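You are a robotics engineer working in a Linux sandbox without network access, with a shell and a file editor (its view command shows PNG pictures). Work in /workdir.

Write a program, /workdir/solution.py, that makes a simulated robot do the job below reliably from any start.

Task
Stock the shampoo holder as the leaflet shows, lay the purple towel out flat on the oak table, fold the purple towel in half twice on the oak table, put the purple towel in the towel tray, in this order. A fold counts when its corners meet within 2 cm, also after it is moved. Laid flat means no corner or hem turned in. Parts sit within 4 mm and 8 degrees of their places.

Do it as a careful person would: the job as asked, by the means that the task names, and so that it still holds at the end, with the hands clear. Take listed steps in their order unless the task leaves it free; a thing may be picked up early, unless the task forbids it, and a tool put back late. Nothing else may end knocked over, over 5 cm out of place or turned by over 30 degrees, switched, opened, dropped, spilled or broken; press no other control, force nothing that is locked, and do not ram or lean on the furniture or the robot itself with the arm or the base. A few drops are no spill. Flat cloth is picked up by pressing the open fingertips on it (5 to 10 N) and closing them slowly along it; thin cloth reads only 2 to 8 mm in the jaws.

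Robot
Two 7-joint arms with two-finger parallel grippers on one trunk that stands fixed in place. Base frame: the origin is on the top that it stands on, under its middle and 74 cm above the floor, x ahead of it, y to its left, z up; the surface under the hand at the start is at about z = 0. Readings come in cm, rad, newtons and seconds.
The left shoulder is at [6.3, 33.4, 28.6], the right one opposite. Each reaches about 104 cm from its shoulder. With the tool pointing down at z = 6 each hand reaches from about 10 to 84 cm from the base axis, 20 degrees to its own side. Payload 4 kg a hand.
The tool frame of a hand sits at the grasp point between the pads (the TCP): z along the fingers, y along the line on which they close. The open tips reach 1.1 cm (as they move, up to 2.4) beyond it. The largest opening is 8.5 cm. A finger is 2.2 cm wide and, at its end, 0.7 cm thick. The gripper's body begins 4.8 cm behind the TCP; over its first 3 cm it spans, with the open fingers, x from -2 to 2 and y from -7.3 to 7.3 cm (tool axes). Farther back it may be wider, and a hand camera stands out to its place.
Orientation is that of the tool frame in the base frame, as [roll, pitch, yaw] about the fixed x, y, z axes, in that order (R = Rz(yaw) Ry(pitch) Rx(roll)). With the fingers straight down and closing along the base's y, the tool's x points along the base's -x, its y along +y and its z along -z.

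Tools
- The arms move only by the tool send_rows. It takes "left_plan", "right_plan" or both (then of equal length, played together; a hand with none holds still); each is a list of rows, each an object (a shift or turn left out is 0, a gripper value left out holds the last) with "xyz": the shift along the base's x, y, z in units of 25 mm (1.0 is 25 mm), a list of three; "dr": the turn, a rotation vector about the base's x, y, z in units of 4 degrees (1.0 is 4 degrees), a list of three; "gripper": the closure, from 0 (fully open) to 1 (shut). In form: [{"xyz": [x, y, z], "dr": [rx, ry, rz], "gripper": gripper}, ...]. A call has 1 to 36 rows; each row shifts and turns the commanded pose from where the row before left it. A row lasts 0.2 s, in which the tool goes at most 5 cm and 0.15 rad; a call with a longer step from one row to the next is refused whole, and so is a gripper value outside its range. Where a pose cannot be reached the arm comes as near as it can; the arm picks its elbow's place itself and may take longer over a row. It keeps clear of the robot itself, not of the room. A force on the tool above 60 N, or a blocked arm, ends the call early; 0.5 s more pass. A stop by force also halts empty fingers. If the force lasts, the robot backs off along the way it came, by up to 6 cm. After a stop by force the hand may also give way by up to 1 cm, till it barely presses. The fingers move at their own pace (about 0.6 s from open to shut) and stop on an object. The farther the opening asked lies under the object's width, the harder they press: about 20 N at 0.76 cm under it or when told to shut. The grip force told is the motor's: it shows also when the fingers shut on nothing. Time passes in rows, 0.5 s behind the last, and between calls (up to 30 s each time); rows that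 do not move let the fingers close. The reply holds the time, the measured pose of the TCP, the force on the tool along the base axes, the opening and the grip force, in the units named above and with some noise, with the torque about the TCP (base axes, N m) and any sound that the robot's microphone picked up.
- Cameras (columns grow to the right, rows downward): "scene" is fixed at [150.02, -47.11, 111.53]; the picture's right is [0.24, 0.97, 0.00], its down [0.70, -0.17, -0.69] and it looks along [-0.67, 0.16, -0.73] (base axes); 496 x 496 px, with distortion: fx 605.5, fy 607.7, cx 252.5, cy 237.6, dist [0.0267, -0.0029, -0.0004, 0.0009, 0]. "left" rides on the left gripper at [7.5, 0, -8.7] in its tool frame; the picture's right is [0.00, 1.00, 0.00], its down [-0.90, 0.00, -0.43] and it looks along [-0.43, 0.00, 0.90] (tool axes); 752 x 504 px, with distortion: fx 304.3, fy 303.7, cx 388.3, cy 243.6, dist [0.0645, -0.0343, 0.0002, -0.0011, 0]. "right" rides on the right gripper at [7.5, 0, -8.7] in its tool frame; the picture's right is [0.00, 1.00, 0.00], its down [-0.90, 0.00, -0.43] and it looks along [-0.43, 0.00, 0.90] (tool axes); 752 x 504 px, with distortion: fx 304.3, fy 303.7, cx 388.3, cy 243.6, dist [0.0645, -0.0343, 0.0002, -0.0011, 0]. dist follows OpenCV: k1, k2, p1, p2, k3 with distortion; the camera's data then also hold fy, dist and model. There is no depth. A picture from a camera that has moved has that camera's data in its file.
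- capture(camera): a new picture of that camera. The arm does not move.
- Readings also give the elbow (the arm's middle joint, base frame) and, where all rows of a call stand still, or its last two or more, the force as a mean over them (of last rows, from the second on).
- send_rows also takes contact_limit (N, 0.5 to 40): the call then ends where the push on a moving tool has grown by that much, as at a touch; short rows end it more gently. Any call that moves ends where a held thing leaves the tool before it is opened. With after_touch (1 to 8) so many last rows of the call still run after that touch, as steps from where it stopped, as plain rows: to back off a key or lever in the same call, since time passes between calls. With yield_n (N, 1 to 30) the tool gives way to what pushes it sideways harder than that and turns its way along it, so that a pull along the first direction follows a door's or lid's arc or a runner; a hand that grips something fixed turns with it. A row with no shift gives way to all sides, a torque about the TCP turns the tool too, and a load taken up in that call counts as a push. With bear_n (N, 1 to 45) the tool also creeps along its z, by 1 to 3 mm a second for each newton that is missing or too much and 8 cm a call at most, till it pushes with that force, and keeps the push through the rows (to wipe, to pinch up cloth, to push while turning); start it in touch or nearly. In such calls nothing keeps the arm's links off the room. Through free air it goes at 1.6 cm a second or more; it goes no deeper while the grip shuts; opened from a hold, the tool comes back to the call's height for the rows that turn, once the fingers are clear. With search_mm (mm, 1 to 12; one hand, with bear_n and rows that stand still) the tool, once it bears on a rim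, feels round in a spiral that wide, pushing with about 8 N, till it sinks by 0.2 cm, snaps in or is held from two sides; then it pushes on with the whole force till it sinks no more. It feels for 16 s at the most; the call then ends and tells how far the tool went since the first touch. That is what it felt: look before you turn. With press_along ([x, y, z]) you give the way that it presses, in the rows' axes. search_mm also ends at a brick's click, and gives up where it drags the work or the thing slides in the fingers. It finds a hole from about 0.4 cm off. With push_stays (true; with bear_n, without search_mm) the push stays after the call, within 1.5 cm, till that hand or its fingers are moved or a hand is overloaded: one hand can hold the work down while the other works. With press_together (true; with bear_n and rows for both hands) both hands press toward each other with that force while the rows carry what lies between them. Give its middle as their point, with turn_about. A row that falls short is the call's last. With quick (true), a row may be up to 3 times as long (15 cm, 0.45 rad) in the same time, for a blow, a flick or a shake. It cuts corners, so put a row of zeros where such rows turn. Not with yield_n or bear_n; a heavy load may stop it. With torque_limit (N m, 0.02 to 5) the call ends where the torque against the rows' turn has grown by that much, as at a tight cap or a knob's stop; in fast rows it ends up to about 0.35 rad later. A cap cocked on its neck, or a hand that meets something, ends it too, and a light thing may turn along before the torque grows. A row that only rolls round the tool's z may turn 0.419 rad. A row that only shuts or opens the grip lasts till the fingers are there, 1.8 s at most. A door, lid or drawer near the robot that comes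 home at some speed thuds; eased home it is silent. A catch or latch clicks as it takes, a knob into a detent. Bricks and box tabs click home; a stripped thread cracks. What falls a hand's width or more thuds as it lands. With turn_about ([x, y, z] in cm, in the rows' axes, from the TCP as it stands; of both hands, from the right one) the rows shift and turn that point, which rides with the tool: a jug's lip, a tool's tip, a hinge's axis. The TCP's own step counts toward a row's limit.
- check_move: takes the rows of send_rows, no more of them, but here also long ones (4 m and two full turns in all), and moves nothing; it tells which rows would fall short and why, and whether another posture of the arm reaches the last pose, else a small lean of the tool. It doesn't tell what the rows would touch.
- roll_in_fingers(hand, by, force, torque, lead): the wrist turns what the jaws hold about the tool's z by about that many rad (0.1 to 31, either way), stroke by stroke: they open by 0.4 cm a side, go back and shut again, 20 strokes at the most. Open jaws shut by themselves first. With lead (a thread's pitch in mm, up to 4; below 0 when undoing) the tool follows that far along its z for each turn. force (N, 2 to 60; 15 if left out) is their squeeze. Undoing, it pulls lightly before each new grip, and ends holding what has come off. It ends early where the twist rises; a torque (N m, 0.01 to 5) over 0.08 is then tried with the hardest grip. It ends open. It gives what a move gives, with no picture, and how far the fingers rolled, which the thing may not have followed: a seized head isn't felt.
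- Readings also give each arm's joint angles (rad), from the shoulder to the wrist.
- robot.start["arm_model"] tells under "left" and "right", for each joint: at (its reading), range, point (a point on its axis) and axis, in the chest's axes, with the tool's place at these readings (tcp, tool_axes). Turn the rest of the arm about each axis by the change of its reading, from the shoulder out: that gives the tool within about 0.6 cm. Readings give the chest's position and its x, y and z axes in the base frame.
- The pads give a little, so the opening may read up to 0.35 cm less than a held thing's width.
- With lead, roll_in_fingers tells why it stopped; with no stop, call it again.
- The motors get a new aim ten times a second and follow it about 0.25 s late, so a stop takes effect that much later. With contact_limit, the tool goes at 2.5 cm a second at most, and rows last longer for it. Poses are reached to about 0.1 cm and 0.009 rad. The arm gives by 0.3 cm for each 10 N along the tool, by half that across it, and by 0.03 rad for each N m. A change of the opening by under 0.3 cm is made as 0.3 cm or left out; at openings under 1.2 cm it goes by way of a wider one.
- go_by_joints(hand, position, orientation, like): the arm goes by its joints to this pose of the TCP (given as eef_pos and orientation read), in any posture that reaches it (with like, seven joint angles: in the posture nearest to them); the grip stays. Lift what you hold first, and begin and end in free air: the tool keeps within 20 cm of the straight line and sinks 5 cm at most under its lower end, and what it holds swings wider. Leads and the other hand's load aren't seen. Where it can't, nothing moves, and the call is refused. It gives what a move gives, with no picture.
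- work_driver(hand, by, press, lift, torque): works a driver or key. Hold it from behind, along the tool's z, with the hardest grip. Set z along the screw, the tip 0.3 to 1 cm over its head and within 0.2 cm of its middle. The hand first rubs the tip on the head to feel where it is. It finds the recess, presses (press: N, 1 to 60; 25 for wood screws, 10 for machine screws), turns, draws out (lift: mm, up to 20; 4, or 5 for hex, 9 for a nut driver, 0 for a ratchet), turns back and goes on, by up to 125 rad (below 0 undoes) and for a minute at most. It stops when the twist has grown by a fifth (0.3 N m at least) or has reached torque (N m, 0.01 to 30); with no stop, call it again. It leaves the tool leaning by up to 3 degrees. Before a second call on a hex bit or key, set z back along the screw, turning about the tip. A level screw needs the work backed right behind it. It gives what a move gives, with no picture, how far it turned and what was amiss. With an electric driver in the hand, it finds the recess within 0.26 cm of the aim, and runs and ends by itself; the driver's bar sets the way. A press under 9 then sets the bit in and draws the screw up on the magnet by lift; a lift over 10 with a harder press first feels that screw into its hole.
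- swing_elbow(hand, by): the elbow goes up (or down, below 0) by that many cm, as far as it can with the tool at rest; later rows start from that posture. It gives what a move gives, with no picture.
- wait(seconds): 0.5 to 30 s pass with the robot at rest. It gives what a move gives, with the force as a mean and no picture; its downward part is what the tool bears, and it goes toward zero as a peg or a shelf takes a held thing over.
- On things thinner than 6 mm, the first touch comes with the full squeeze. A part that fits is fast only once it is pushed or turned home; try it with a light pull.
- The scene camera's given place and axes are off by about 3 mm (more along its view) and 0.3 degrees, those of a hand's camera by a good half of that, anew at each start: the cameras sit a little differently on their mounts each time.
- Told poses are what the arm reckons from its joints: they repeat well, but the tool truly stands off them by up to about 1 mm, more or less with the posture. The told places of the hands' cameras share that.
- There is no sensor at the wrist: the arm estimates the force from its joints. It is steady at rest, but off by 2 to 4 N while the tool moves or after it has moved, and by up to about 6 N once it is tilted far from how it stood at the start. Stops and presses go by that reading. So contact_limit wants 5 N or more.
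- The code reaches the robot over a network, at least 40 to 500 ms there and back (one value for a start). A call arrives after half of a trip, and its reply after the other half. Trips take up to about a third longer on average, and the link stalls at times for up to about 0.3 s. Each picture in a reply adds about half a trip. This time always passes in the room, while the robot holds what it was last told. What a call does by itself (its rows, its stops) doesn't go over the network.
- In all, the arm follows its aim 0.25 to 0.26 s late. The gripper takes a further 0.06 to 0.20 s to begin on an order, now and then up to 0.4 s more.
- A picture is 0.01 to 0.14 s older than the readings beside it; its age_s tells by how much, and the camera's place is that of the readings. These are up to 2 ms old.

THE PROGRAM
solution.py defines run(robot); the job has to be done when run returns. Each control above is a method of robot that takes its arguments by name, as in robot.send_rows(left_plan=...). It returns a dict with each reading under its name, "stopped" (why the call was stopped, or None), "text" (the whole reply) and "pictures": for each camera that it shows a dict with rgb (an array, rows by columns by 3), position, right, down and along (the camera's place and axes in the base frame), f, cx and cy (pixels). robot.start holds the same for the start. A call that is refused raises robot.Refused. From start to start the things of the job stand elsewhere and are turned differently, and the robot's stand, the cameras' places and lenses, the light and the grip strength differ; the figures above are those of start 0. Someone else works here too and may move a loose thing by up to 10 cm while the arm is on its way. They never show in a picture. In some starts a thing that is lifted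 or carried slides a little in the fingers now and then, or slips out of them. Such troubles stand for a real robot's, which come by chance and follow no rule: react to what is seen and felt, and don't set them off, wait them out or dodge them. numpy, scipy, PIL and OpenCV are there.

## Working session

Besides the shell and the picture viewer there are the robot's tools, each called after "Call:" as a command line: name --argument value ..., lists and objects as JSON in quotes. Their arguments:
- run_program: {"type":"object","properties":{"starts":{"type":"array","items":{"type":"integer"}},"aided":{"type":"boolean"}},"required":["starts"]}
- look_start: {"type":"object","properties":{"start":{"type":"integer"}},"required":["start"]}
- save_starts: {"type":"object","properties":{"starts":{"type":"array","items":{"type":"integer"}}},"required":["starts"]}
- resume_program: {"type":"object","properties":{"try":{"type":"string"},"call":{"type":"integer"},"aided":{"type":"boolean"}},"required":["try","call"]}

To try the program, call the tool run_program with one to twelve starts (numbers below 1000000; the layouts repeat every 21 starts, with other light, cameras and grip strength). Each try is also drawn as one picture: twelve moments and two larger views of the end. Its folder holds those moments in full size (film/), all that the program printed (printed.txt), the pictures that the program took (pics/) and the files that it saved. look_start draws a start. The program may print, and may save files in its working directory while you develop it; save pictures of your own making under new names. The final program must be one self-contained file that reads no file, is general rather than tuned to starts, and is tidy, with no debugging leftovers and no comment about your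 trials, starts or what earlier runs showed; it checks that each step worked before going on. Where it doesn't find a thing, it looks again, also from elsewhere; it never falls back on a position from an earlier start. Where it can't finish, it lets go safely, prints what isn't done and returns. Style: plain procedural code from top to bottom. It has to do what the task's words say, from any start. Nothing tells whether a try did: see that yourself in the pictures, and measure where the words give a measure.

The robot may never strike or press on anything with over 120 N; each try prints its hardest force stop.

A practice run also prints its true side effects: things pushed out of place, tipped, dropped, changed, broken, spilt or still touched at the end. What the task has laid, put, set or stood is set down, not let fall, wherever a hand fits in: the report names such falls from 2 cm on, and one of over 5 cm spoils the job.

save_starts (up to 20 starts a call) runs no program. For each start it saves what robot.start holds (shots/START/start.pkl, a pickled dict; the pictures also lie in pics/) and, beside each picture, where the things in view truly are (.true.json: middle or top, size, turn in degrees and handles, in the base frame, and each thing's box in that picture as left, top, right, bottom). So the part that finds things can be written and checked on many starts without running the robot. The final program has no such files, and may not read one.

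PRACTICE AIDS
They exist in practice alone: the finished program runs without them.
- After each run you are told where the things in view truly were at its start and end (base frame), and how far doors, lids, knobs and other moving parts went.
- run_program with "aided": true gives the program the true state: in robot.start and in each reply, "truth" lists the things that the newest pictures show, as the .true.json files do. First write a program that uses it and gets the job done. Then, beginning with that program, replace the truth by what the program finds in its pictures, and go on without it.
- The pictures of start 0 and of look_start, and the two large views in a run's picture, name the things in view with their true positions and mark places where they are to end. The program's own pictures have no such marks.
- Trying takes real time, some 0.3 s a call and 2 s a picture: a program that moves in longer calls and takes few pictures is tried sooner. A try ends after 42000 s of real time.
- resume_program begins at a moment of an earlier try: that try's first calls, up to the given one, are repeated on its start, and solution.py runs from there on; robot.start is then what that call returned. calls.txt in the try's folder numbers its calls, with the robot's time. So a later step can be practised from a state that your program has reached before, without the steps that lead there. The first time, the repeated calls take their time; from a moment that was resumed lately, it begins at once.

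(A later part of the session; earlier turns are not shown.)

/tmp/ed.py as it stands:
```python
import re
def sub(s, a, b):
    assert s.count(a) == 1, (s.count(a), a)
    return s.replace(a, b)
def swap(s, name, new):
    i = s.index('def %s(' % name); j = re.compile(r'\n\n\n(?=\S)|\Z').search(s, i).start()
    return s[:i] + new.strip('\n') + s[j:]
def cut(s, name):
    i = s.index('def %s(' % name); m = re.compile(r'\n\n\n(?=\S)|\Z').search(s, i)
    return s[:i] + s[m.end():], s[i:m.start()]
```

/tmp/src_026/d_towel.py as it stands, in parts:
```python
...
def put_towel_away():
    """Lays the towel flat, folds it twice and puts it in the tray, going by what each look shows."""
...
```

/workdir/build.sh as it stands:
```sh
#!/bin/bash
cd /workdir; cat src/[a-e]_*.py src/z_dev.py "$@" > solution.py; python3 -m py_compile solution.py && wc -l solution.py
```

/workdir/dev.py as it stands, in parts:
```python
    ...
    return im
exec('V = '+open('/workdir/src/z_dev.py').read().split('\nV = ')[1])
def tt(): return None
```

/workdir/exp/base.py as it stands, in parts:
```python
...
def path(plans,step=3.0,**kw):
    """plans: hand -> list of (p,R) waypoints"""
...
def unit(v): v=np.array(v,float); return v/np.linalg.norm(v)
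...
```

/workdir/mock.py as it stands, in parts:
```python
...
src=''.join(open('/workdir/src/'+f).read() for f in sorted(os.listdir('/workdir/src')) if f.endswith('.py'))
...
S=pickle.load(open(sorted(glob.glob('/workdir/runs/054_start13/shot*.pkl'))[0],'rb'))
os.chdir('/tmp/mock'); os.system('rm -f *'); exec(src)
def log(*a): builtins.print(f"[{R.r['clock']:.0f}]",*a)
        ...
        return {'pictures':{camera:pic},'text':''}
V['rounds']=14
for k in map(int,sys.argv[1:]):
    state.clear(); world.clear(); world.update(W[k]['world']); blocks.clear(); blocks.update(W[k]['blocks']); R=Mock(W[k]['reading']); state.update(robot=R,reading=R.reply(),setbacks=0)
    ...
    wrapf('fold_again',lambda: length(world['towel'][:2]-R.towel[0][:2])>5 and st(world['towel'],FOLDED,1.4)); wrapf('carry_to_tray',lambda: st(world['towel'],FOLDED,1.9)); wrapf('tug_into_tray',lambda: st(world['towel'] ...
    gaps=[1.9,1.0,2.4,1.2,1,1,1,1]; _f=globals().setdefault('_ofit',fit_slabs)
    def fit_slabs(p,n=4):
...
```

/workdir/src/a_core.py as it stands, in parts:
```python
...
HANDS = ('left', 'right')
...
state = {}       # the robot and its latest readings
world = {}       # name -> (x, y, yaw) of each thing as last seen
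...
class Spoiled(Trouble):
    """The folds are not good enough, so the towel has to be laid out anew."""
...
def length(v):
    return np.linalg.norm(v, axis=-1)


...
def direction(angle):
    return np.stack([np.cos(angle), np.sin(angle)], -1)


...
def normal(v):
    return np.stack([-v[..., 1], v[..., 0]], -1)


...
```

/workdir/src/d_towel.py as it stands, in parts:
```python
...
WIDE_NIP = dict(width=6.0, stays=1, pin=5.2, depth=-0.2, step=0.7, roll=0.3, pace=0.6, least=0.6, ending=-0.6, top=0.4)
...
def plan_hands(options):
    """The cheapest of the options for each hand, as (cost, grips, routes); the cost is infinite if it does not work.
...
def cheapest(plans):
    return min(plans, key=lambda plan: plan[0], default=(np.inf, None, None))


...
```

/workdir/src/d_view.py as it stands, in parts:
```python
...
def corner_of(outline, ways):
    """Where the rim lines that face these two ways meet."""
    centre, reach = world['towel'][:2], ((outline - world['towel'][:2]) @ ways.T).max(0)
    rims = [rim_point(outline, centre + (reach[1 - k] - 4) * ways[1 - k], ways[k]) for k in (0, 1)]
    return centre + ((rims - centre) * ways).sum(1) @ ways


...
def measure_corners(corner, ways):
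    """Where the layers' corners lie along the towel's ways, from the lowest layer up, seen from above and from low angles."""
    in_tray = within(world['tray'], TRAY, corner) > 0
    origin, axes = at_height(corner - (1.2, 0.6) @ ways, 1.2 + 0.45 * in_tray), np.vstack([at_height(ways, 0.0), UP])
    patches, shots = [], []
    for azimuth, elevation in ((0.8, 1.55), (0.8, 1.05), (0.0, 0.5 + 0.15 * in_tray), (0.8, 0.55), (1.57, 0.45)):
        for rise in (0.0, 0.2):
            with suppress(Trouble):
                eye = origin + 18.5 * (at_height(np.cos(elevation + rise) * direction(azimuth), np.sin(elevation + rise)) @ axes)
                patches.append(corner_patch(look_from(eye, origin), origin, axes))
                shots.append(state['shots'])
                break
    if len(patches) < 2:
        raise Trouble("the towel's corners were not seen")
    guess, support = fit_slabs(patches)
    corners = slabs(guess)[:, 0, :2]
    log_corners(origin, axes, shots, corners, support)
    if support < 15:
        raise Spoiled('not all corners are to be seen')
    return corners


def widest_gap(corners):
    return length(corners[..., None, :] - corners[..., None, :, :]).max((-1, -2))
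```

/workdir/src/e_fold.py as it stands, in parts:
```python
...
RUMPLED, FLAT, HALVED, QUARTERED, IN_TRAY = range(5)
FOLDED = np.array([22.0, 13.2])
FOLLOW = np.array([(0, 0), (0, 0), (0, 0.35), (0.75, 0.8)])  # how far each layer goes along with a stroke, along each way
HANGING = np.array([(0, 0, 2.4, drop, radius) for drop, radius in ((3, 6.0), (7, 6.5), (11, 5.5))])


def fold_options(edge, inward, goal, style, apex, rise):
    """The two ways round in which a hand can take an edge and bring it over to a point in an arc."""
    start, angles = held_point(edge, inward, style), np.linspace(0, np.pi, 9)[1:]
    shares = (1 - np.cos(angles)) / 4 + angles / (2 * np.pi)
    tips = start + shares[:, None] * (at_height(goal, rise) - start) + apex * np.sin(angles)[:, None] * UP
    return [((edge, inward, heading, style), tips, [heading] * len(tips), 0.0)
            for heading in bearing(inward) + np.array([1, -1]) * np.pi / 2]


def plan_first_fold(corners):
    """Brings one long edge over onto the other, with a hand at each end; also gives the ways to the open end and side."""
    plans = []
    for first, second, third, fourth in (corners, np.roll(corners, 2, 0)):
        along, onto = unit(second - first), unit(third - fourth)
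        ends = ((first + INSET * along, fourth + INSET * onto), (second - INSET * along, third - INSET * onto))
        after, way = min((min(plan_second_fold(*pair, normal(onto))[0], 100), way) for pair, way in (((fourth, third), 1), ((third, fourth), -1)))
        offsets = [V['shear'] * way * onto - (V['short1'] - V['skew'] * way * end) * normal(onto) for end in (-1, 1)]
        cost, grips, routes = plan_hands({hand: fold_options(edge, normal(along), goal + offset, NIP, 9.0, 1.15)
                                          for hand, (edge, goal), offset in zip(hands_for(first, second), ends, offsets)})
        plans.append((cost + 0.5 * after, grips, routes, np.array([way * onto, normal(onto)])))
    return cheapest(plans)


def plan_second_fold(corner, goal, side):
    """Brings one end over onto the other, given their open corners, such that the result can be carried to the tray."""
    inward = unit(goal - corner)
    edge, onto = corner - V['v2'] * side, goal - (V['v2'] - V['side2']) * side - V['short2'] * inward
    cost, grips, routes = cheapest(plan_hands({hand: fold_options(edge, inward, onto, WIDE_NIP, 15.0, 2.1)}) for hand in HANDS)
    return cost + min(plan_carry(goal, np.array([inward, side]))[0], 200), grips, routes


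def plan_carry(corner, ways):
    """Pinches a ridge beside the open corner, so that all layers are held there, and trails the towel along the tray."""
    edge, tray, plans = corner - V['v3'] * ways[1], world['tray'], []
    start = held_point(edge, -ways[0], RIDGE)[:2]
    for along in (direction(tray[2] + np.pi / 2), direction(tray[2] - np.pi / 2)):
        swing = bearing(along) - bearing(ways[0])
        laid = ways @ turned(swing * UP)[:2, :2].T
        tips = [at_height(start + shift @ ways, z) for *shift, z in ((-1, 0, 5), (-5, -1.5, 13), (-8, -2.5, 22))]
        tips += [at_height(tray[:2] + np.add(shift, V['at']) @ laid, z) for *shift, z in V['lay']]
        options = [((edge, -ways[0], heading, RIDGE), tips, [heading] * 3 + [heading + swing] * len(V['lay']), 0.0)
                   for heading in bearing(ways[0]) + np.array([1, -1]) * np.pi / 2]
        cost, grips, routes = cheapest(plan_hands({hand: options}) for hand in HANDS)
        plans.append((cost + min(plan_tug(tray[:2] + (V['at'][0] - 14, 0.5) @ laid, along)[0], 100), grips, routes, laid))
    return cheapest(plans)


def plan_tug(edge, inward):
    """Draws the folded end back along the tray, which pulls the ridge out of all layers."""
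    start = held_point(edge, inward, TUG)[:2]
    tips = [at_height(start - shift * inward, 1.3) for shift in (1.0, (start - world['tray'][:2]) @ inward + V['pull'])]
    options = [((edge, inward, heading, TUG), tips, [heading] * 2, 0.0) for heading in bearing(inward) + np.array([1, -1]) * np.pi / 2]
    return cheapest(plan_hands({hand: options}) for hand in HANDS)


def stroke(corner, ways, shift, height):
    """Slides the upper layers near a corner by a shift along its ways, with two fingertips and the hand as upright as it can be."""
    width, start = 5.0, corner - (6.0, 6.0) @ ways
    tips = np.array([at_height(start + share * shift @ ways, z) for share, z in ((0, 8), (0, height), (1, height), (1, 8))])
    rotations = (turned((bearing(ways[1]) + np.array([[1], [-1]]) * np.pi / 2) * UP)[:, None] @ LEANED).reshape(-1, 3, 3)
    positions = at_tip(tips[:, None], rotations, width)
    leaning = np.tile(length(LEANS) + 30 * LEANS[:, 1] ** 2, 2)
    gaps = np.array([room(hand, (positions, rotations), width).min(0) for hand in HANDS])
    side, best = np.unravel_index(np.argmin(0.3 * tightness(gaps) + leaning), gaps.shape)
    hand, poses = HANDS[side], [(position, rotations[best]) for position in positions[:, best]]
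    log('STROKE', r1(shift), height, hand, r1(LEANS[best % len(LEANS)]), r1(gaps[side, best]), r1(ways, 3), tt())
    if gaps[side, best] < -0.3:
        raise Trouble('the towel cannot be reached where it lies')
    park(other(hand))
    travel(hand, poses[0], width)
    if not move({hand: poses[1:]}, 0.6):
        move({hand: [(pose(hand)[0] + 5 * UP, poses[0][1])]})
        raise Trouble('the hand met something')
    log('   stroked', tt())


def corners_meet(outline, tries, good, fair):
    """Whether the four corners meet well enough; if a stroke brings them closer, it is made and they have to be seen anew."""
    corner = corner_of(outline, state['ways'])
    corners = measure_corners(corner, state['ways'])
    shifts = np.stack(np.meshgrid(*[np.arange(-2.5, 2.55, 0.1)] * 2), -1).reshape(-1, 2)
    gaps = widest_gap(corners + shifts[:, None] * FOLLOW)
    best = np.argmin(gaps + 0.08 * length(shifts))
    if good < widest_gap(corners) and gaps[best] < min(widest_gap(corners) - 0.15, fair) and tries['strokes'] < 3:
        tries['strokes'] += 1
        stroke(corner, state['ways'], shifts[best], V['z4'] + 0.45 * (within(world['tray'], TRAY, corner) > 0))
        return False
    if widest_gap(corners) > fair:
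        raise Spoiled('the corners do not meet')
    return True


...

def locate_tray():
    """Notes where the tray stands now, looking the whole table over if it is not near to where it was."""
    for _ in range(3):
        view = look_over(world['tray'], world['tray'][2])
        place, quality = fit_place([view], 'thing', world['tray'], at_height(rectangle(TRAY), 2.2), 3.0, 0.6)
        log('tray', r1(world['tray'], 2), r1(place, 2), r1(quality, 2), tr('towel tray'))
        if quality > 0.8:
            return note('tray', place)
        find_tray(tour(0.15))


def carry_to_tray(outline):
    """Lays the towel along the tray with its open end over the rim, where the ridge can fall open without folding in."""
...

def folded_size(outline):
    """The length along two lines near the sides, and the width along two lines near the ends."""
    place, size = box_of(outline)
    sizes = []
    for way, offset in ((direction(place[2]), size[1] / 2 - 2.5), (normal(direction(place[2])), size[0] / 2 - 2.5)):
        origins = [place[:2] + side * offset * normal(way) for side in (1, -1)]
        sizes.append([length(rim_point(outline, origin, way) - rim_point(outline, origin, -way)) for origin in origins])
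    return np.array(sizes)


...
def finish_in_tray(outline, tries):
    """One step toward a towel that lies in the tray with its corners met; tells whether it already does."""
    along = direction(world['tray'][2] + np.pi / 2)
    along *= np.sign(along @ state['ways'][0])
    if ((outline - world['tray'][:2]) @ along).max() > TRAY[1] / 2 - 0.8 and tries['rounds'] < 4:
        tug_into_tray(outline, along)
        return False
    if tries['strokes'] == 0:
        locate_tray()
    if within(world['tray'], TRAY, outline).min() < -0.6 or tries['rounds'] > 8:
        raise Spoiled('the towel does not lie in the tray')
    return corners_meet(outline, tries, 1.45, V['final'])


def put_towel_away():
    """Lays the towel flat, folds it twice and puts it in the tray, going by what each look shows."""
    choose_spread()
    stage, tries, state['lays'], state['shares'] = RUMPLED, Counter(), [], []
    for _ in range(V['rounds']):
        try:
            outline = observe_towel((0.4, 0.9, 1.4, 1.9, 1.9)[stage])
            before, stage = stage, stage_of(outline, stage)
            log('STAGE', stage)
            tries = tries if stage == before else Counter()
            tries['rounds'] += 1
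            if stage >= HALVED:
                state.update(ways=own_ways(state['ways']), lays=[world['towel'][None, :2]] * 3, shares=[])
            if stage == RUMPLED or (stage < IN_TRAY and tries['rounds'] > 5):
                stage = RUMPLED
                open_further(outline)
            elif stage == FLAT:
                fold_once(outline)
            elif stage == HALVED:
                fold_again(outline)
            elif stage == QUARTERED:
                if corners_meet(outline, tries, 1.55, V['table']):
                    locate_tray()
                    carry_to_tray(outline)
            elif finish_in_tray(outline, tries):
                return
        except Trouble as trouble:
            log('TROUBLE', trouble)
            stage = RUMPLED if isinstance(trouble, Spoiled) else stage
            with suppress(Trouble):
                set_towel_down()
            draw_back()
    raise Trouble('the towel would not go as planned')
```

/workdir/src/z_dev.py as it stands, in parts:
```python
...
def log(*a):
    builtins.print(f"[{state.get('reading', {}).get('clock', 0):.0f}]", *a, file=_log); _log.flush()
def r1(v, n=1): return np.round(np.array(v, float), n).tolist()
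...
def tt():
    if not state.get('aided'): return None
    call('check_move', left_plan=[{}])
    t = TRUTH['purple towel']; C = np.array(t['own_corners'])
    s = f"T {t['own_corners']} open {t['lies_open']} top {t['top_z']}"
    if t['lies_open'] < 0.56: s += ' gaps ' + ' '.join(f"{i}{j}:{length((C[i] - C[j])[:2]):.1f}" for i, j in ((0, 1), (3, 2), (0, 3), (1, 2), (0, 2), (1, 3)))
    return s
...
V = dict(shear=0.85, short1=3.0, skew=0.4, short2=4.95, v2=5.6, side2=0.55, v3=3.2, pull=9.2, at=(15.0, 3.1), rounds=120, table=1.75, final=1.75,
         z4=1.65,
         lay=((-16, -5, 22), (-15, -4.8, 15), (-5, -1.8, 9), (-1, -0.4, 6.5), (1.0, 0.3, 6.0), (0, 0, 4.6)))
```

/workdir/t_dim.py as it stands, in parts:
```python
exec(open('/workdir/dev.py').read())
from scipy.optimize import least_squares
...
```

```bash
cd /workdir; cat > /tmp/e3.py <<'E'
import sys; sys.path.insert(0,'/tmp')
from ed import *
p='/workdir/src/e_fold.py'; s=open(p).read()
s=sub(s,'''FOLLOW = np.array([(0, 0), (0, 0), (0, 0.35), (0.75, 0.8)])  # how far each layer goes along with a stroke, along each way
HANGING''','''# Where a folded-over edge is laid, from its goal along the towel's ways, since the cloth rolls on when it is let go:
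# for the first fold at the open end and at the other end, and for the second fold. Then the steps that this should leave.
OFFSETS = np.array([(1.0, -3.0), (1.0, -3.5), (-4.95, 0.15)])
STAGGER = np.array([(0.85, -0.25), (-1.05, 0.3), (-1.1, -0.1)])
# The fingertips' way down into the tray, from its middle along the towel's ways; the towel that hangs from them.
LAY = np.array([(-1, -1.9, 22), (0, -1.7, 15), (10, 1.3, 9), (14, 2.7, 6.5), (16, 3.4, 6), (15, 3.1, 4.6)])
HANGING''')
s=sub(s,'''(11, 5.5))])

''','''(11, 5.5))])
# How far each layer goes along with a stroke, along each of the towel's ways.
FOLLOW = np.array([(0, 0), (0, 0), (0, 0.35), (0.75, 0.8)])


def offsets_for(ways):
    """The offsets for folding toward this corner of the towel's place, as corrected so far."""
    axis = direction(world['spread'][2])
    return state.setdefault(('offsets', ways[0] @ axis > 0, ways[1] @ normal(axis) > 0), OFFSETS.copy())

''')
s=sub(s,'''        offsets = [V['shear'] * way * onto - (V['short1'] - V['skew'] * way * end) * normal(onto) for end in (-1, 1)]
''','''        ways = np.array([way * onto, normal(onto)])
        offsets = (offsets_for(ways)[:2] @ ways)[::-way]
''')
s=sub(s,"grips, routes, np.array([way * onto, normal(onto)])))","grips, routes, ways))")
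s=swap(s,'plan_second_fold','''
def plan_second_fold(corner, goal, side):
    """Brings one end over onto the other, given their open corners, such that the result can be carried to the tray."""
    ways = np.array([unit(goal - corner), side])
    edge, onto = np.array([corner, goal + offsets_for(ways)[2] @ ways]) - 5.6 * side
    cost, grips, routes = cheapest(plan_hands({hand: fold_options(edge, ways[0], onto, WIDE_NIP, 15.0, 2.1)}) for hand in HANDS)
    return cost + min(plan_carry(goal, ways)[0], 200), grips, routes
''')
s=sub(s,"corner - V['v3'] * ways[1]","corner - 3.2 * ways[1]")
s=sub(s,"np.add(shift, V['at']) @ laid, z) for *shift, z in V['lay']]","shift @ laid, z) for *shift, z in LAY]")
s=sub(s,"len(V['lay'])","len(LAY)")
s=sub(s,"(V['at'][0] - 14, 0.5)","(1.0, 0.5)")
s=sub(s,"V['pull']","9.2")
s=sub(s,"def stroke(corner, ways, shift, height):","def stroke(corner, ways, shift):")
s=sub(s,'''"""Slides the upper layers near a corner by a shift along its ways, with two fingertips and the hand as upright as it can be."""''',
 '''"""Slides the top layer of the towel in the tray along its ways, with two fingertips and the hand as upright as it can be."""''')
s=sub(s,"((0, 8), (0, height), (1, height), (1, 8))","((0, 8), (0, 2.1), (1, 2.1), (1, 8))")
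s=sub(s,"log('STROKE', r1(shift), height,","log('STROKE', r1(shift), 2.1,")
s,_=cut(s,'corners_meet')
s,st=cut(s,'stroke')
s=sub(s,'def locate_tray():','''def check_folds(outline, fresh):
    """Makes sure that the corners meet on the table. How fresh folds have come out corrects the offsets for the next ones."""
    corners, doubt = measure_corners(corner_of(outline, state['ways']), state['ways'])
    if fresh:
        lowest, second, third, top = corners
        steps = [second - lowest, (top - third) * (1, -1), (top[0] - second[0], corners[2:, 1].max() - corners[:2, 1].max())]
        offsets = offsets_for(state['ways'])
        offsets[:] = np.clip(offsets - 0.5 * np.clip(steps - STAGGER, -1.6, 1.6), OFFSETS - 1.5, OFFSETS + 1.5)
        log('offsets', r1(offsets - OFFSETS, 2))
    if widest_gap(corners) + doubt > FAIR_GAP:
        raise Spoiled('the corners do not meet')


def locate_tray():''')
s=sub(s,'def folded_size(outline):',st+'''


def even_corners(outline, tries):
    """Whether the corners meet well in the tray; if a stroke brings them closer, it is made and they have to be seen anew."""
    corner = corner_of(outline, state['ways'])
    corners, doubt = measure_corners(corner, state['ways'])
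    shifts = np.stack(np.meshgrid(*[np.arange(-2.5, 2.55, 0.1)] * 2), -1).reshape(-1, 2)
    gap, gaps = widest_gap(corners) + doubt, widest_gap(corners + shifts[:, None] * FOLLOW) + doubt
    best = np.argmin(np.maximum(gaps, 1.2) + 0.08 * length(shifts))
    if gap > 1.5 and gaps[best] < min(gap - 0.15, FAIR_GAP) and tries['strokes'] < 3:
        tries['strokes'] += 1
        stroke(corner, state['ways'], shifts[best])
        return False
    if gap > FAIR_GAP:
        raise Spoiled('the corners do not meet')
    return True


def folded_size(outline):''')
s=sub(s,"return corners_meet(outline, tries, 1.45, V['final'])","return even_corners(outline, tries)")
s=sub(s,"V['rounds']","120")
s=sub(s,'''                if corners_meet(outline, tries, 1.55, V['table']):
                    locate_tray()
                    carry_to_tray(outline)
''','''                check_folds(outline, before == HALVED)
                locate_tray()
                carry_to_tray(outline)
''')
s=sub(s,"FOLDED = np.array([22.0, 13.2])\n","FOLDED = np.array([22.0, 13.2])\nFAIR_GAP = 1.75\n")
open(p,'w').write(s)

p='/workdir/src/d_view.py'; s=open(p).read()
s=sub(s,"for rise in (0.0, 0.2):","for rise in np.arange(0, 0.9, 0.2):")
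s=sub(s,'''from the lowest layer up, seen from above and from low angles."""''','''from the lowest layer up, seen from above and from low angles;
    and how much wider than it seems their gap may be, because one of them hardly shows."""''')
s=sub(s,'''    if support < 15:
        raise Spoiled('not all corners are to be seen')
    return corners
''','''    return corners, np.interp(support, (14, 25), (0.3, 0.0), left=np.inf)
''')
open(p,'w').write(s)
p='/workdir/src/z_dev.py'; s=open(p).read(); s=s.split('\nV = ')[0]+'\n'; open(p,'w').write(s)
p='/workdir/dev.py'; s=open(p).read(); s=re.sub(r"exec\('V = '.*\n","",s); open(p,'w').write(s)
p='/workdir/mock.py'; s=open(p).read(); s=s.replace("V['rounds']=14\n","").replace("exec(src)","exec(src.replace('range(120)','range(18)'))").replace("gaps=[1.9,1.0,2.4,1.2,1,1,1,1]","gaps=[1.9,1.0,2.2,1.2,1,1,1,1]"); open(p,'w').write(s)
E
python3 /tmp/e3.py && grep -n "V\[" src/*; timeout 500 python3 mock.py 2 2>&1 | grep -vE "shot|view|flat\?|sizes|pinch|shut|left behind|laid" | cut -c1-170 | head -70
```

```text
[819] spread [0.16, 31.04, 39.87, 1.55]
[820]    > 1 
[820] towel [30.77, 41.87, 1.72] [20.01, 14.93] area 0.262 1 None
[820] STAGE 0
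[820] tips [(0.95, [39.6, 33.2]), (0.95, [36.5, 52.8]), (0.96, [21.9, 50.5]), (0.97, [24.9, 30.9])]
[820] pairs [] inf
[820] drag -36.9
[822]    > 3 
[824]    > 5 
[826]    > 6 
[829]    > 7 
[837]    > 8 
[842]    > 9 
[844]    > 10 
[847]    > 11 
[847] towel [31.04, 39.86, 1.55] [39.93, 16.98] area 0.593 1 None
[847] STAGE 0
[847] tips [(0.94, [38.9, 19.7]), (0.91, [40.0, 59.6]), (0.92, [23.0, 60.0]), (0.92, [22.2, 20.2])]
[847] pairs [(1.25, [38.9, 19.7], [40.0, 59.6]), (1.23, [23.0, 60.0], [22.2, 20.2]), (1.01, [38.9, 19.7], [23.0, 60.0]), (0.98, [40.0, 59.6], [22.2, 20.2])] -28.9
[850]    > 13 
[851]    > 15 
[854]    > 16 
[857]    > 17 
[860]    > 18 
[863]    > 19 
[865]    > 21 
[867]    > 22 
[870]    > 23 
[874]    > 24 
[874]    hang [[-0.5, 0.1, -1.2], [-0.8, 0.4, 0.3]] None
[876]    > 25 
[876]    taut True 41.5 [[-0.5, 0.1, -1.2], [-0.8, 0.4, 0.3]] None
[882]    > 26 
[884]    > 27 
[887]    > 28 
[891]    > 29 
[894]    > 30 
[894] towel [31.05, 39.89, 1.55] [43.48, 25.97] area 0.99 1 None
[894] STAGE 1
[894] plan F1 9.1
[897]    > 32 
[898]    > 34 
[900]    > 35 
[903]    > 36 
[907]    > 37 
[910]    > 38 
[911]    > 39 
[912]    > 41 
[915]    > 42 
[918]    > 43 
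[919]    > 44 
[923]    > 47 
[925]    > 48 
[929]    > 49 
[932]    > 50 
[935]    > 51 
[935] towel [37.54, 39.75, 1.55] [43.49, 12.98] area 0.492 1 None
[935] STAGE 2
[935] plan F2 16.3
[937]    > 53 
[939]    > 55 
[941]    > 56 
[945]    > 57 
[948]    > 58 
[953]    > 60 
[955]    > 61 
[957]    > 62 
[957] towel [37.32, 28.9, 1.55] [21.95, 13.19] area 0.252 1 None
[957] STAGE 3
[959]    > 64 
```

```bash
cd /workdir; cat src/c_stock.py
```

```text
# ---------------------------------------------------------------- stocking the holder

def fit_holder(view, place):
    """The holder's place in a view, and the contrast, up to 1, along the worse pair of its edges."""
    view, corners = without(view, ['leaflet', 'holder'] + list(PARTS)), at_height(rectangle(HOLDER), PLATE)
    place = fit_place([view], 'dark', place, corners, 1.5, 0.18)[0]
    points, tangents, _ = polygon_outline(corners, 0.4)(None)
    outward = at_height(-normal(tangents), 0.0)
    (inner, seen), (outer, also) = [sample(view, 'dark', placed(place, points + step * outward)) for step in (-0.3, 0.3)]
    weights = abs(tangents[:, :2]).T * seen * also
    return place, (weights @ (inner - outer) / (weights.sum(1) + 1)).min()


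def locate_holder(hand):
    """Notes exactly where the holder stands, and returns a view from straight above it."""
    for least in (0.58, 0.3, 0.3, 0.3, 0.3):
        before = world['holder']
        view = look_down(hand, before, 29)
        place, quality = fit_holder(view, before)
        log('holder', r1(place, 2), r1(quality, 2), TRUTH['shampoo holder']['centre'], TRUTH['shampoo holder']['yaw'])
        if quality < least:
            views = [look_down(hand, before[:2] + 12 * direction(angle), 38) for angle in np.arange(3) * 2.1 + random.random()]
            nearby = length(GRID - before[:2]) < 25
            place = find_rectangle(from_above(views, 'dark', PLATE)[1] * nearby, from_above(views, 'oak')[1] * nearby, HOLDER, 2.0)[0]
            place[2] = before[2] + wrap(2 * (place[2] - before[2])) / 2
        note('holder', place)
        if quality >= least and length(place[:2] - before[:2]) < 2:
            return view
    raise Trouble('the holder was not found')


def calibrate(hand):
    """Looks at the holder from four sides, to learn how the camera sits and which way round the holder is."""
    locate_holder(hand)
    views, rows, seen = [], [np.eye(5)[2:] * 0.1], [np.zeros(3)]
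    outline = polygon_outline(at_height(rectangle(HOLDER), PLATE), 0.4)
    for turn, tilt in ((0.9, -0.05), (2.4, -0.45), (3.9, -0.05), (5.4, -0.45)):
        headings = bearing(world['holder'][:2] - SHOULDER[hand][:2]) + turn + np.arange(-0.45, 0.5, 0.15)
        view = look_down(hand, world['holder'], 29, headings=headings, tilts=(tilt, -0.25, -0.5 - tilt))
        place, quality = fit_holder(view, world['holder'])
        if quality > 0.3 and length(place[:2] - world['holder'][:2]) < 1:
            frame = at_height(place, 0.0), turned(place[2] * UP)
            view = without(view, ['leaflet'] + list(PARTS))
            seen.append(fit_outline([without(view, ['holder'])], 'dark', frame, outline, np.eye(6)[:3], 0.3, 0.18)[0][0])
            rows.append(np.c_[np.eye(3)[:, :2], -view['axes'].T])
            views.append((view, place))
    if len(views) < 3:
        raise Trouble('the holder was not seen well')
    solution = np.linalg.lstsq(np.vstack(rows), np.concatenate(seen), rcond=None)[0]
    log('calib', hand, r1(solution, 2), r1(np.std(np.vstack(rows) @ solution - np.concatenate(seen)), 3))
    state['mount', hand] = solution[2:]
    label = np.array([(x, y, PLATE) for x in np.linspace(-1.4, 1.4, 20) for y in (-6.55, -6.35, -6.15)])
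    light = [sum(np.prod(sample(view, 'light', placed(place + (0, 0, flip), label)), 0).mean() for view, place in views)
             for flip in (0, np.pi)]
    log('label', r1(light, 2))
    note('holder', (*solution[:2], world['holder'][2] + np.pi * np.argmax(light)))


def in_seat(name, frame):
    return frame[1][2, 2] > 0.995 and length(frame[0] - at_height(seat(name), PLATE)) < 0.5


def fit_loose_part(views, name, place):
    """The frame of a part near a place that may stand, lean or lie, and how well it fits."""
    part, views = PARTS[name], [without(view, ['leaflet']) for view in views]

    def agreement(points):
        values, seen = np.moveaxis([sample(view, part['colour'], points) for view in views], 1, 0)
        return (values * seen).sum(0) / np.maximum(seen.sum(0), 2)

    points = np.concatenate([at_height(GRID[length(GRID - place) < 12], height) for height in np.arange(0.5, 11)])
    votes = agreement(points)
    centre, fits = points[votes >= 0.85 * votes.max()].mean(0), []
    for azimuth, lean in [(0, 0)] + [(azimuth, lean) for lean in (0.5, 1.1, 1.6, 2.2, 2.9) for azimuth in HEADINGS[::2]]:
        rotation = turned(azimuth * UP) @ turned((0, lean, 0))
        start = centre - np.mean(part['coloured']) * rotation[:, 2], rotation
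        freedoms = np.vstack([np.eye(6)[:3], np.c_[np.zeros((2, 3)), rotation.T[:2]]])
        (origin, rotation), quality = fit_part(views, name, start, freedoms, 2.0)
        lowest = min(origin[2] + end * rotation[2, 2] - radius * length(rotation[:2, 2]) for radius, *ends in part['sections'] for end in ends)
        afloat = max(-lowest, lowest - (3.0 if within(world['holder'], HOLDER, origin) > -4 else 0.8), 0)
        colour = agreement(origin + np.outer(part['coloured'], rotation[:, 2])).mean()
        fits.append((quality + 0.5 * colour - 0.2 * afloat + 0.15 * (rotation[2, 2] > 0.99), origin, rotation))
    score, origin, rotation = max(fits, key=lambda fit: fit[0])
    log('search', name, r1(score, 2), r1(centre), r1(origin, 2), r1(rotation[:, 2], 2), 'centre', r1(origin + rotation[:, 2] * part['sections'][-1][2] / 2), tr(name))
    if rotation[2, 2] < 0.99:
        return (origin, rotation), score
    gaps = {thing: length(origin[:2] - seat(thing)) for thing in PARTS}
    levels = [0.0] if within(world['holder'], HOLDER, origin) < -1 else [PARTS[thing]['ring'][1] for thing in PARTS if gaps[thing] < 6]
    levels = [PLATE] if gaps[name] < 0.7 else levels + [PLATE] * (min(gaps.values()) < 1.2 or not levels)
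    return fit_part(views, name, upright(origin, min(levels, key=lambda level: abs(level - origin[2]))), SLIDE, 0.6)[0], score


def search_part(name):
    """Finds a part that has been moved or has fallen: first near to where it was, then on the whole table."""
    for wide in (False, True, True):
        views = tour(0.15) if wide else [look_down(hand_near(frames[name][0]), frames[name][0], 36)]
        place, score = spot_part(views, name)
        if score > 0.12:
            hand = hand_near(place)
            views = [look_down(hand, place + 11 * direction(angle), 28) for angle in np.arange(4) * np.pi / 2 + random.random()]
            frame, score = fit_loose_part(views, name, place)
            if score > 0.7:
                note_part(name, frame)
                (stocked.add if in_seat(name, frame) else stocked.discard)(name)
                lost.discard(name)
                return
    raise Trouble(f'the {name} was not found')


def locate_part(hand, name):
    """Notes exactly where an upright part is."""
    for _ in range(3):
        origin = frames[name][0]
        view = look_down(hand, origin, origin[2] + PARTS[name]['sections'][-1][2] + 17)
        frame, quality = fit_crown(view, name, fit_part([view], name, frames[name], SLIDE)[0])
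        log('nadir', r1(frame[0], 2), r1(quality, 2), tr(name))
        if quality < 0.55:
            break
        note_part(name, frame)
        if length(frame[0] - origin) < 1.5:
            return
    if state['setbacks'] < 2:
        raise Trouble(f'the {name} was not seen where it was')


def grip_position(name, frame, rotation):
    """Where the TCP is when the pads hold a part."""
    width, height = PARTS[name]['grip']
    return frame[0] + height * frame[1][:, 2] - (fingertip(width) - 1.1) * rotation[..., 2]


def rise_to_clear(name):
    """How far above its grip the hand must be for the fingertips to clear a part."""
    return max(PARTS[name]['sections'][-1][2] - PARTS[name]['grip'][1], 2.0) + 3.0


def finger_gap():
    """How much wider than a part the fingers open to take it; less once roomier ways have failed."""
    return 2.4 if state['setbacks'] < 2 else 1.3


def grip_room(hand, name, frame, rotations, gap):
    """How roomy each way of holding a part is, on the straight way down to it; below 0 it does not work."""
    positions = np.array([grip_position(name, frame, rotations) + rise * UP for rise in range(0, 11, 2)])
    path = positions, np.broadcast_to(rotations, (6, *rotations.shape))
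    free = clearance(hand, path, PARTS[name]['grip'][0] + gap, ignore=[name, 'towel'], alone=True).min(0)
    reach, least = slack(hand, *path).min(0), 0.1 - 0.2 * min(state['setbacks'], 4)
    return np.minimum(free - least, 3.0) + np.minimum(reach, 4.0) / 2 - 20 * (np.maximum(least - free, 0) + np.maximum(-reach, 0))


def lies(name):
    return frames[name][1][2, 2] < np.cos(0.9)


def frame_to_grip(name):
    """A part's frame; for one that lies, a frame that leans by just as much as the hand is to turn it."""
    (origin, rotation), height = frames[name], PARTS[name]['grip'][1]
    if not lies(name):
        return frames[name]
    lean = min(np.arccos(max(rotation[2, 2], -1)) - PARTS[name]['settles'], 1.55)
    pads = np.maximum(origin + height * rotation[:, 2], (-np.inf, -np.inf, 1.9))
    rotation = turned(bearing(rotation[:, 2]) * UP) @ turned((0, lean, 0))
    return pads - height * rotation[:, 2], rotation


def plan_part(name, hands):
    """How to stand a part in its seat, or else on a bare place: (hand, rotation to take, target, rotation to put), or None."""
    frame = frame_to_grip(name)
    axis = frame[1][:, 2]
    lean, tilts = np.arccos(np.clip(axis[2], -1, 1)), np.arange(-1.5, 1.51 if lies(name) else 0.8, 0.15)
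    takes = puts = np.array([[tool(heading, tilt) for heading in HEADINGS] for tilt in tilts])
    if lean > 0:
        takes = np.array([[tool(bearing(axis), tilt - lean), tool(bearing(axis) + np.pi, tilt + lean)] for tilt in tilts])
    take_room = {hand: grip_room(hand, name, frame, takes, finger_gap()) for hand in hands}
    for target in ([] if lies(name) else [at_height(seat(name), PLATE)]) + free_spots(name, frame[0]):
        plans = []
        for hand in hands:
            for k in np.flatnonzero(take_room[hand].max(1) > 0):
                put_room = grip_room(hand, name, upright(target, target[2]), puts[k], 1.6)
                score = take_room[hand][k].max() + put_room.max() - 3 * abs(tilts[k]) + 3 * (('mount', hand) in state)
                if put_room.max() > 0:
                    plans.append((score + random.normal(0, min(state['setbacks'], 2)), hand,
                                  takes[k, take_room[hand][k].argmax()], target, puts[k, put_room.argmax()]))
        if plans:
            best = max(plans, key=lambda plan: plan[0])
            log('plan', name, best[1], r1(best[0]), r1(target), r1(best[2][:, 2], 2), r1(best[4][:, 2], 2))
            return best[1:]
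    log('no plan', name)
    return None


def free_spots(name, near):
    """Some bare places on the table with room for a part and the hand, the nearest first."""
    cells = at_height(GRID[::8, ::8].reshape(-1, 2), 0.0)
    boxes = stand_boxes() + [box for thing in blocks if thing != name for box in blocks[thing]]
    free = (within(world['table'], TABLE, cells) > 9) & (box_distance(cells, boxes) > 8) & (within(world['tray'], TRAY, cells) < 0)
    return sorted(cells[free], key=lambda cell: length(cell[:2] - near[:2]))[:40:4]


def view_in_hand(hand):
    """A view of the hand's camera, in the tool frame."""
    view, (position, rotation) = look(hand), pose(hand)
    return dict(view, position=(view['position'] - position) @ rotation, axes=view['axes'] @ rotation)


def follow_slide(name, held, before, after):
    """The frame of a held part after it may have slid, from matching its looks in two views."""
    origin, rotation = held
    rays = np.stack(np.meshgrid(np.arange(-0.3, 0.3, 0.01), np.arange(-0.3, 0.6, 0.01), 1.0), -1).reshape(-1, 3) @ before['axes']
    depths = np.arange(6.0, 22.0, 0.1)
    inside = in_sections((before['position'] - origin + depths[:, None, None] * rays) @ rotation, PARTS[name]['sections'], 0.15)
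    skin = (before['position'] + depths[inside.argmax(0), None] * rays)[inside.any(0)]
    skin = skin[sample(before, 'edge', skin)[1] > 0]
    pads = origin + PARTS[name]['grip'][1] * rotation[:, 2]

    def moved(points, change):
        return pads + (change[0], 0, change[1]) + (points - pads) @ turned((0, change[2] / 4, 0)).T

    def pattern(view, points):
        values = np.array([sample(view, layer, points)[0] for layer in ('edges', 'colour')])
        return unit(values - values.mean(1, keepdims=True))

    def mismatch(change):
        return 0.05 * length(change) - (wanted * pattern(after, moved(skin, change))).sum()

    change = np.zeros(3)
    for blur in (6.0, 3.0, 1.5):
        for view in (before, after):
            view['edges'] = cv2.GaussianBlur(np.sqrt(view['edge']), (0, 0), blur)
            view['colour'] = cv2.GaussianBlur(view[PARTS[name]['colour']], (0, 0), blur)
        wanted, simplex = pattern(before, skin), change + np.eye(4)[:, 1:] * blur / 8
        change = optimize.minimize(mismatch, change, method='Nelder-Mead',
                                   options=dict(initial_simplex=simplex, xatol=0.02, fatol=0.001)).x
    log('slide', r1(change, 2), r1([mismatch(np.zeros(3)), mismatch(change)], 2))
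    if length(change) < 0.35 or mismatch(np.zeros(3)) - mismatch(change) < 0.4:
        return held
    return moved(origin, change), turned((0, change[2] / 4, 0)) @ rotation


def pick_part(hand, name, frame, rotation):
    """Grips a part and lifts it a little; returns its frame in the tool frame and a view of it there."""
    width = PARTS[name]['grip'][0]
    position = grip_position(name, frame, rotation)
    travel(hand, (position + rise_to_clear(name) * UP, rotation), width + finger_gap())
    seen, quality = fit_part([look(hand)], name, frames[name], SLIDE, 1.0)
    log('pre', r1(seen[0] - frames[name][0], 2), r1(quality, 2), tr(name))
    if quality < 0.3 or length(seen[0] - frames[name][0]) > 0.7:
        raise Trouble(f'the {name} is no longer where it was')
    if not move({hand: [(position, rotation)]}, 0.5, contact_limit=8):
        raise Trouble(f'the fingers met something on the way down to the {name}')
    set_opening([hand], width - 0.9)
    log('grip', opening(hand), rel(hand, name))
    if abs(opening(hand) - width + 0.1) > 0.45:
        raise Trouble(f'the {name} is not in the fingers')
    position, rotation = pose(hand)
    held = (frame[0] - position) @ rotation, rotation.T @ frame[1]
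    held[0][1] = -PARTS[name]['grip'][1] * held[1][1, 2]
    view = view_in_hand(hand)
    if not move({hand: [(position + 4 * UP, rotation)]}, 1.5):
        raise Trouble(f'the {name} slipped')
    return held, view


def standing(held, foot, rotation):
    """The pose, near to a rotation, in which a held part stands upright on a point."""
    axis = rotation @ held[1][:, 2]
    rotation = turned(np.cross(axis, UP)) @ rotation
    return foot - rotation @ held[0], rotation


def part_load(name, held):
    return np.array([(*(held[0] + height * held[1][:, 2]), 0, radius) for radius, bottom, top in PARTS[name]['sections']
                     for height in np.arange(bottom + radius / 2, top + radius / 2, 1.5)])


def bring_part(hand, name, held, view, target, rotation):
    """Carries a held part over a point and lowers it till it touches; returns its frame in the hand."""
    load = part_load(name, held)
    low, high = (standing(held, at_height(target, height), rotation) for height in (5.0, 14.0))
    try:
        travel(hand, low, load=load, ignore=[name], step=2.5)
    except Trouble:
        if not holds(hand, name):
            raise
        travel(hand, high, load=load, ignore=[name], step=2.5)
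        move({hand: [low]}, 1.5)
    held = follow_slide(name, held, view, view_in_hand(hand))
    log('hover', rel(hand, name), r1(held[0] + held[1][:, 2] * PARTS[name]['sections'][-1][2] / 2, 2), r1(target, 2), true_seat(name))
    if holds(hand, name) and move({hand: [standing(held, at_height(target, 4.0), rotation)]}, 1.0):
        move({hand: [standing(held, target - 0.7 * UP, rotation)]}, 0.25, contact_limit=6)
    if not holds(hand, name):
        raise Trouble(f'the {name} slipped')
    return held


def holds(hand, name):
    return abs(opening(hand) - PARTS[name]['grip'][0] + 0.1) < 0.5


def release_part(hand, name):
    set_opening([hand], PARTS[name]['grip'][0] + 1.6)
    position, rotation = pose(hand)
    move({hand: [(position + rise_to_clear(name) * UP, rotation)]}, 2.0)


def plan_shift(name):
    """How to lay a lying part on a bare place with its top toward the arm: (hand, frame and rotation to take, pose to put)."""
    (origin, rotation), height = frame_to_grip(name), PARTS[name]['grip'][1]
    tilts, best = np.arange(-1.05, 1.1, 0.15), (0.0,)
    takes = np.array([tool(bearing(rotation[:, 2]) + flip, tilt) for flip in (0, np.pi) for tilt in tilts])
    for hand, slide in itertools.product(HANDS, np.arange(0, height - 2, 2.0)):
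        frame = origin - slide * rotation[:, 2], rotation
        take_room = grip_room(hand, name, frame, takes, finger_gap()) - abs(np.tile(tilts, 2))
        take = takes[take_room.argmax()]
        for spot in free_spots(name, SHOULDER[hand] + (50, 0, 0))[:5] if take_room.max() > -1 else []:
            for astray in np.arange(-2, 4) * np.pi / 3:
                spin = turned((bearing(SHOULDER[hand] - spot) + astray - bearing(rotation[:, 2])) * UP)
                laid = spot + 1.9 * UP - height * spin @ rotation[:, 2], spin @ rotation
                put_room = grip_room(hand, name, laid, spin @ take, 1.6)
                score = 10 + take_room.max() + min(put_room, 3) - 2 * abs(astray) - 0.3 * slide
                if put_room > 0 and score > best[0]:
                    best = score, hand, frame, take, (grip_position(name, laid, spin @ take), spin @ take)
    if len(best) == 1:
        raise Trouble(f'there is no room to take the {name}')
    return best[1:]


def shift_part(name):
    """Moves a part that cannot be stood up where it lies."""
    hand, frame, take, (position, rotation) = plan_shift(name)
    log('shift', hand, r1(position), r1(take[:, 2], 2), r1(rotation[:, 2], 2))
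    park(other(hand))
    held = pick_part(hand, name, frame, take)[0]
    travel(hand, (position + 6 * UP, rotation), load=part_load(name, held), ignore=[name], step=2.5)
    move({hand: [(position - 0.5 * UP, rotation)]}, 0.4, contact_limit=6)
    release_part(hand, name)
    note_part(name, (position + rotation @ held[0], rotation @ held[1]))
    lost.add(name)


def stock_part(hand, name):
    """Takes a part to its seat; one that lies or is awkward to hold is stood on a bare place instead."""
    if frames[name][1][2, 2] == 1:
        locate_part(hand, name)
    plan = plan_part(name, [hand])
    if plan is None and lies(name):
        return shift_part(name)
    if plan is None:
        raise Trouble(f'there is no room to take the {name}')
    _, take, target, put = plan
    held, view = pick_part(hand, name, frame_to_grip(name), take)
    now = bring_part(hand, name, held, view, target, put)

    def sunk():
        return (pose(hand)[0] + pose(hand)[1] @ now[0])[2] < (PLATE + PARTS[name]['ring'][1]) / 2

    log('down', r1(pose(hand)[0] + pose(hand)[1] @ now[0], 2), r1(force(hand)), rel(hand, name))
    if target[2] > 0 and not sunk():
        call('send_rows', **{hand + '_plan': [{}] * 3}, bear_n=8, search_mm=7, press_along=[0, 0, -1])
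        log('SEARCH', r1(pose(hand)[0] + pose(hand)[1] @ now[0], 2), r1(force(hand)), rel(hand, name))
        if not sunk():
            move({hand: [(pose(hand)[0] + 3 * UP, pose(hand)[1])]}, 1.0)
            target = max(free_spots(name, target), key=lambda spot: grip_room(hand, name, upright(spot), put, 1.6))
            bring_part(hand, name, held, view, target, put)
    release_part(hand, name)
    if lies(name):
        lost.add(name)
    note_part(name, upright(target, target[2]))
    log('left', tr(name), true_seat(name))
    if target[2] > 0:
        stocked.add(name)
        state['setbacks'] = 0


def let_go_of_part(name):
    """After a mishap: sets down what a hand may still hold, and counts the part as lost."""
    for hand in [hand for hand in HANDS if opening(hand) < OPEN - 0.5]:
        position, rotation = pose(hand)
        if holds(hand, name):
            with suppress(Trouble):
                spot = at_height(free_spots(name, position)[0], 14.0)
                travel(hand, (spot, rotation), load=np.array([(0, 0, 2, drop, 3.0) for drop in (0, 4)]), ignore=[name], step=2.5)
            move({hand: [(at_height(pose(hand)[0], 2.0), pose(hand)[1])]}, 0.5, contact_limit=6)
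        frames[name] = upright(pose(hand)[0])
        if pose(hand)[0][2] < 24:
            release_part(hand, name)
    blocks.pop(name, None)
    lost.add(name)


def check_holder(hand):
    """Notes where the holder stands now, and counts as lost each part that no longer sits in its seat."""
    park(other(hand))
    if ('mount', hand) not in state:
        calibrate(hand)
    view = locate_holder(hand)
    for name in stocked:
        frame, quality = fit_crown(view, name, frames[name])
        log('check', name, r1(length(frame[0] - frames[name][0]), 2), r1(quality, 2))
        if quality < 0.35 or not in_seat(name, frame):
            lost.add(name)


def stock_holder():
    """Seats the parts in the leaflet's order, checking all that are seated each time."""
    hand = min(HANDS, key=lambda hand: length(world['holder'][:2] - SHOULDER[hand][:2]))
    for _ in range(30):
        name = None
        try:
            searched = set(lost)
            for part in searched:
                search_part(part)
            missing = [part for part in PARTS if part not in stocked]
            plan = plan_part(missing[0], HANDS) if missing else None
            hand = plan[0] if plan else hand
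            check_holder(hand)
            lost.difference_update(searched)
            if not lost and not missing:
                return
            if not lost:
                name = missing[0]
                stock_part(hand, name)
        except Trouble as trouble:
            log('TROUBLE', trouble, name and tr(name))
            state['setbacks'] += 1
            if name:
                let_go_of_part(name)
            draw_back()
    raise Trouble('a part would not go into its seat')
```

```bash
cd /workdir; timeout 500 python3 mock.py 19 2>&1 | grep -vE "shot [0-9]|view|flat\?|sizes|pinch|shut|left behind|laid| > |tips|pairs" | cut -c1-150 | tail -42
cat > exp/r4.py <<'E'

LIMIT = 1450
class Timeout(BaseException): pass
_obs = observe_towel
def observe_towel(*a):
    if state['reading']['clock'] > LIMIT and (not a or a[0] < 1.0) or state['reading']['clock'] > LIMIT + 100: raise Timeout()
    return _obs(*a)
_run1 = run
def run(robot):
    try:
        _run1(robot)
        while state['reading']['clock'] < LIMIT - 300:
            log('AGAIN'); put_towel_away(); log('END', tt())
    except Timeout: log('TIMEOUT')
    except Exception: log(traceback.format_exc())
E
./build.sh exp/r4.py; rm -rf /tmp/src_058; cp -r src /tmp/src_058; df -h /workdir | tail -1
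```

```text
[956] plan F2 12.8
[978] towel [41.7, 48.28, 1.56] [21.97, 13.15] area 0.252 1 None
[978] STAGE 3
[989] CORNERS table 
      EST 1.90 u   0.0   0.0   0.0  -1.9 v   0.0   0.0   0.0   0.0 support 50 shots [15, 16, 17, 18, 19]
[989] offsets [[0.43, -0.12], [0.42, 0.15], [0.4, -0.05]]
[989] TROUBLE the corners do not meet
[994] towel [41.73, 48.34, 1.56] [22.48, 13.5] area 0.264 1 None
[994] STAGE 0
[994] drag -38.8
[1022] towel [35.14, 37.48, 1.56] [39.94, 16.98] area 0.593 1 None
[1022] STAGE 0
[1049]    hang [[1.5, 1.7, -1.6], [1.5, -0.9, -1.2]] None
[1052]    taut True 41.5 [[1.5, 1.7, -1.6], [1.5, -0.9, -1.2]] None
[1069] towel [35.15, 37.5, 1.56] [43.5, 25.97] area 0.99 1 None
[1069] STAGE 1
[1069] plan F1 7.2
[1109] towel [41.63, 37.43, 1.56] [43.43, 12.98] area 0.492 1 None
[1109] STAGE 2
[1109] plan F2 12.8
[1131] towel [41.7, 48.28, 1.56] [21.97, 13.15] area 0.252 1 None
[1131] STAGE 3
[1141] CORNERS table 
      EST 1.00 u   0.0   0.0   0.0  -1.0 v   0.0   0.0   0.0   0.0 support 50 shots [34, 35, 36, 37, 38]
[1141] offsets [[0.85, -0.25], [0.4, 0.3], [0.35, -0.1]]
[1145] tray [72.72, 50.58, 1.56] [72.71, 50.58, 1.56] 1.0 [None]
[1145] plan carry 10.8 [[1.0, -0.01], [-0.01, -1.0]]
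[1181] towel [79.72, 50.49, 3.13] [22.02, 13.21] area 0.253 1 None
[1181] STAGE 4
[1181] plan tug 1.9
[1199] towel [72.71, 50.58, 3.13] [22.02, 13.16] area 0.252 1 None
[1199] STAGE 4
[1200] tray [72.71, 50.58, 1.56] [72.69, 50.58, 1.56] 1.0 [None]
[1214] CORNERS tray 
      EST 2.20 u   0.0   0.0   0.0  -2.2 v   0.0   0.0   0.0   0.0 support 50 shots [45, 46, 47, 48, 49]
[1214] STROKE [1.4, 0.0] 2.1 left [-0.4, 0.0] 5.3 [[1.0, -0.012], [-0.012, -1.0]] None
[1222]    stroked None
[1225] towel [72.71, 50.58, 3.13] [22.03, 13.17] area 0.252 1 None
[1225] STAGE 4
[1240] CORNERS tray 
      EST 1.20 u   0.0   0.0   0.0  -1.2 v   0.0   0.0   0.0   0.0 support 50 shots [51, 52, 53, 54, 55]
[1243] OK 19 26.16618585586548
2198 solution.py
/dev/vda        252G  8.3G   73G  11% /
```

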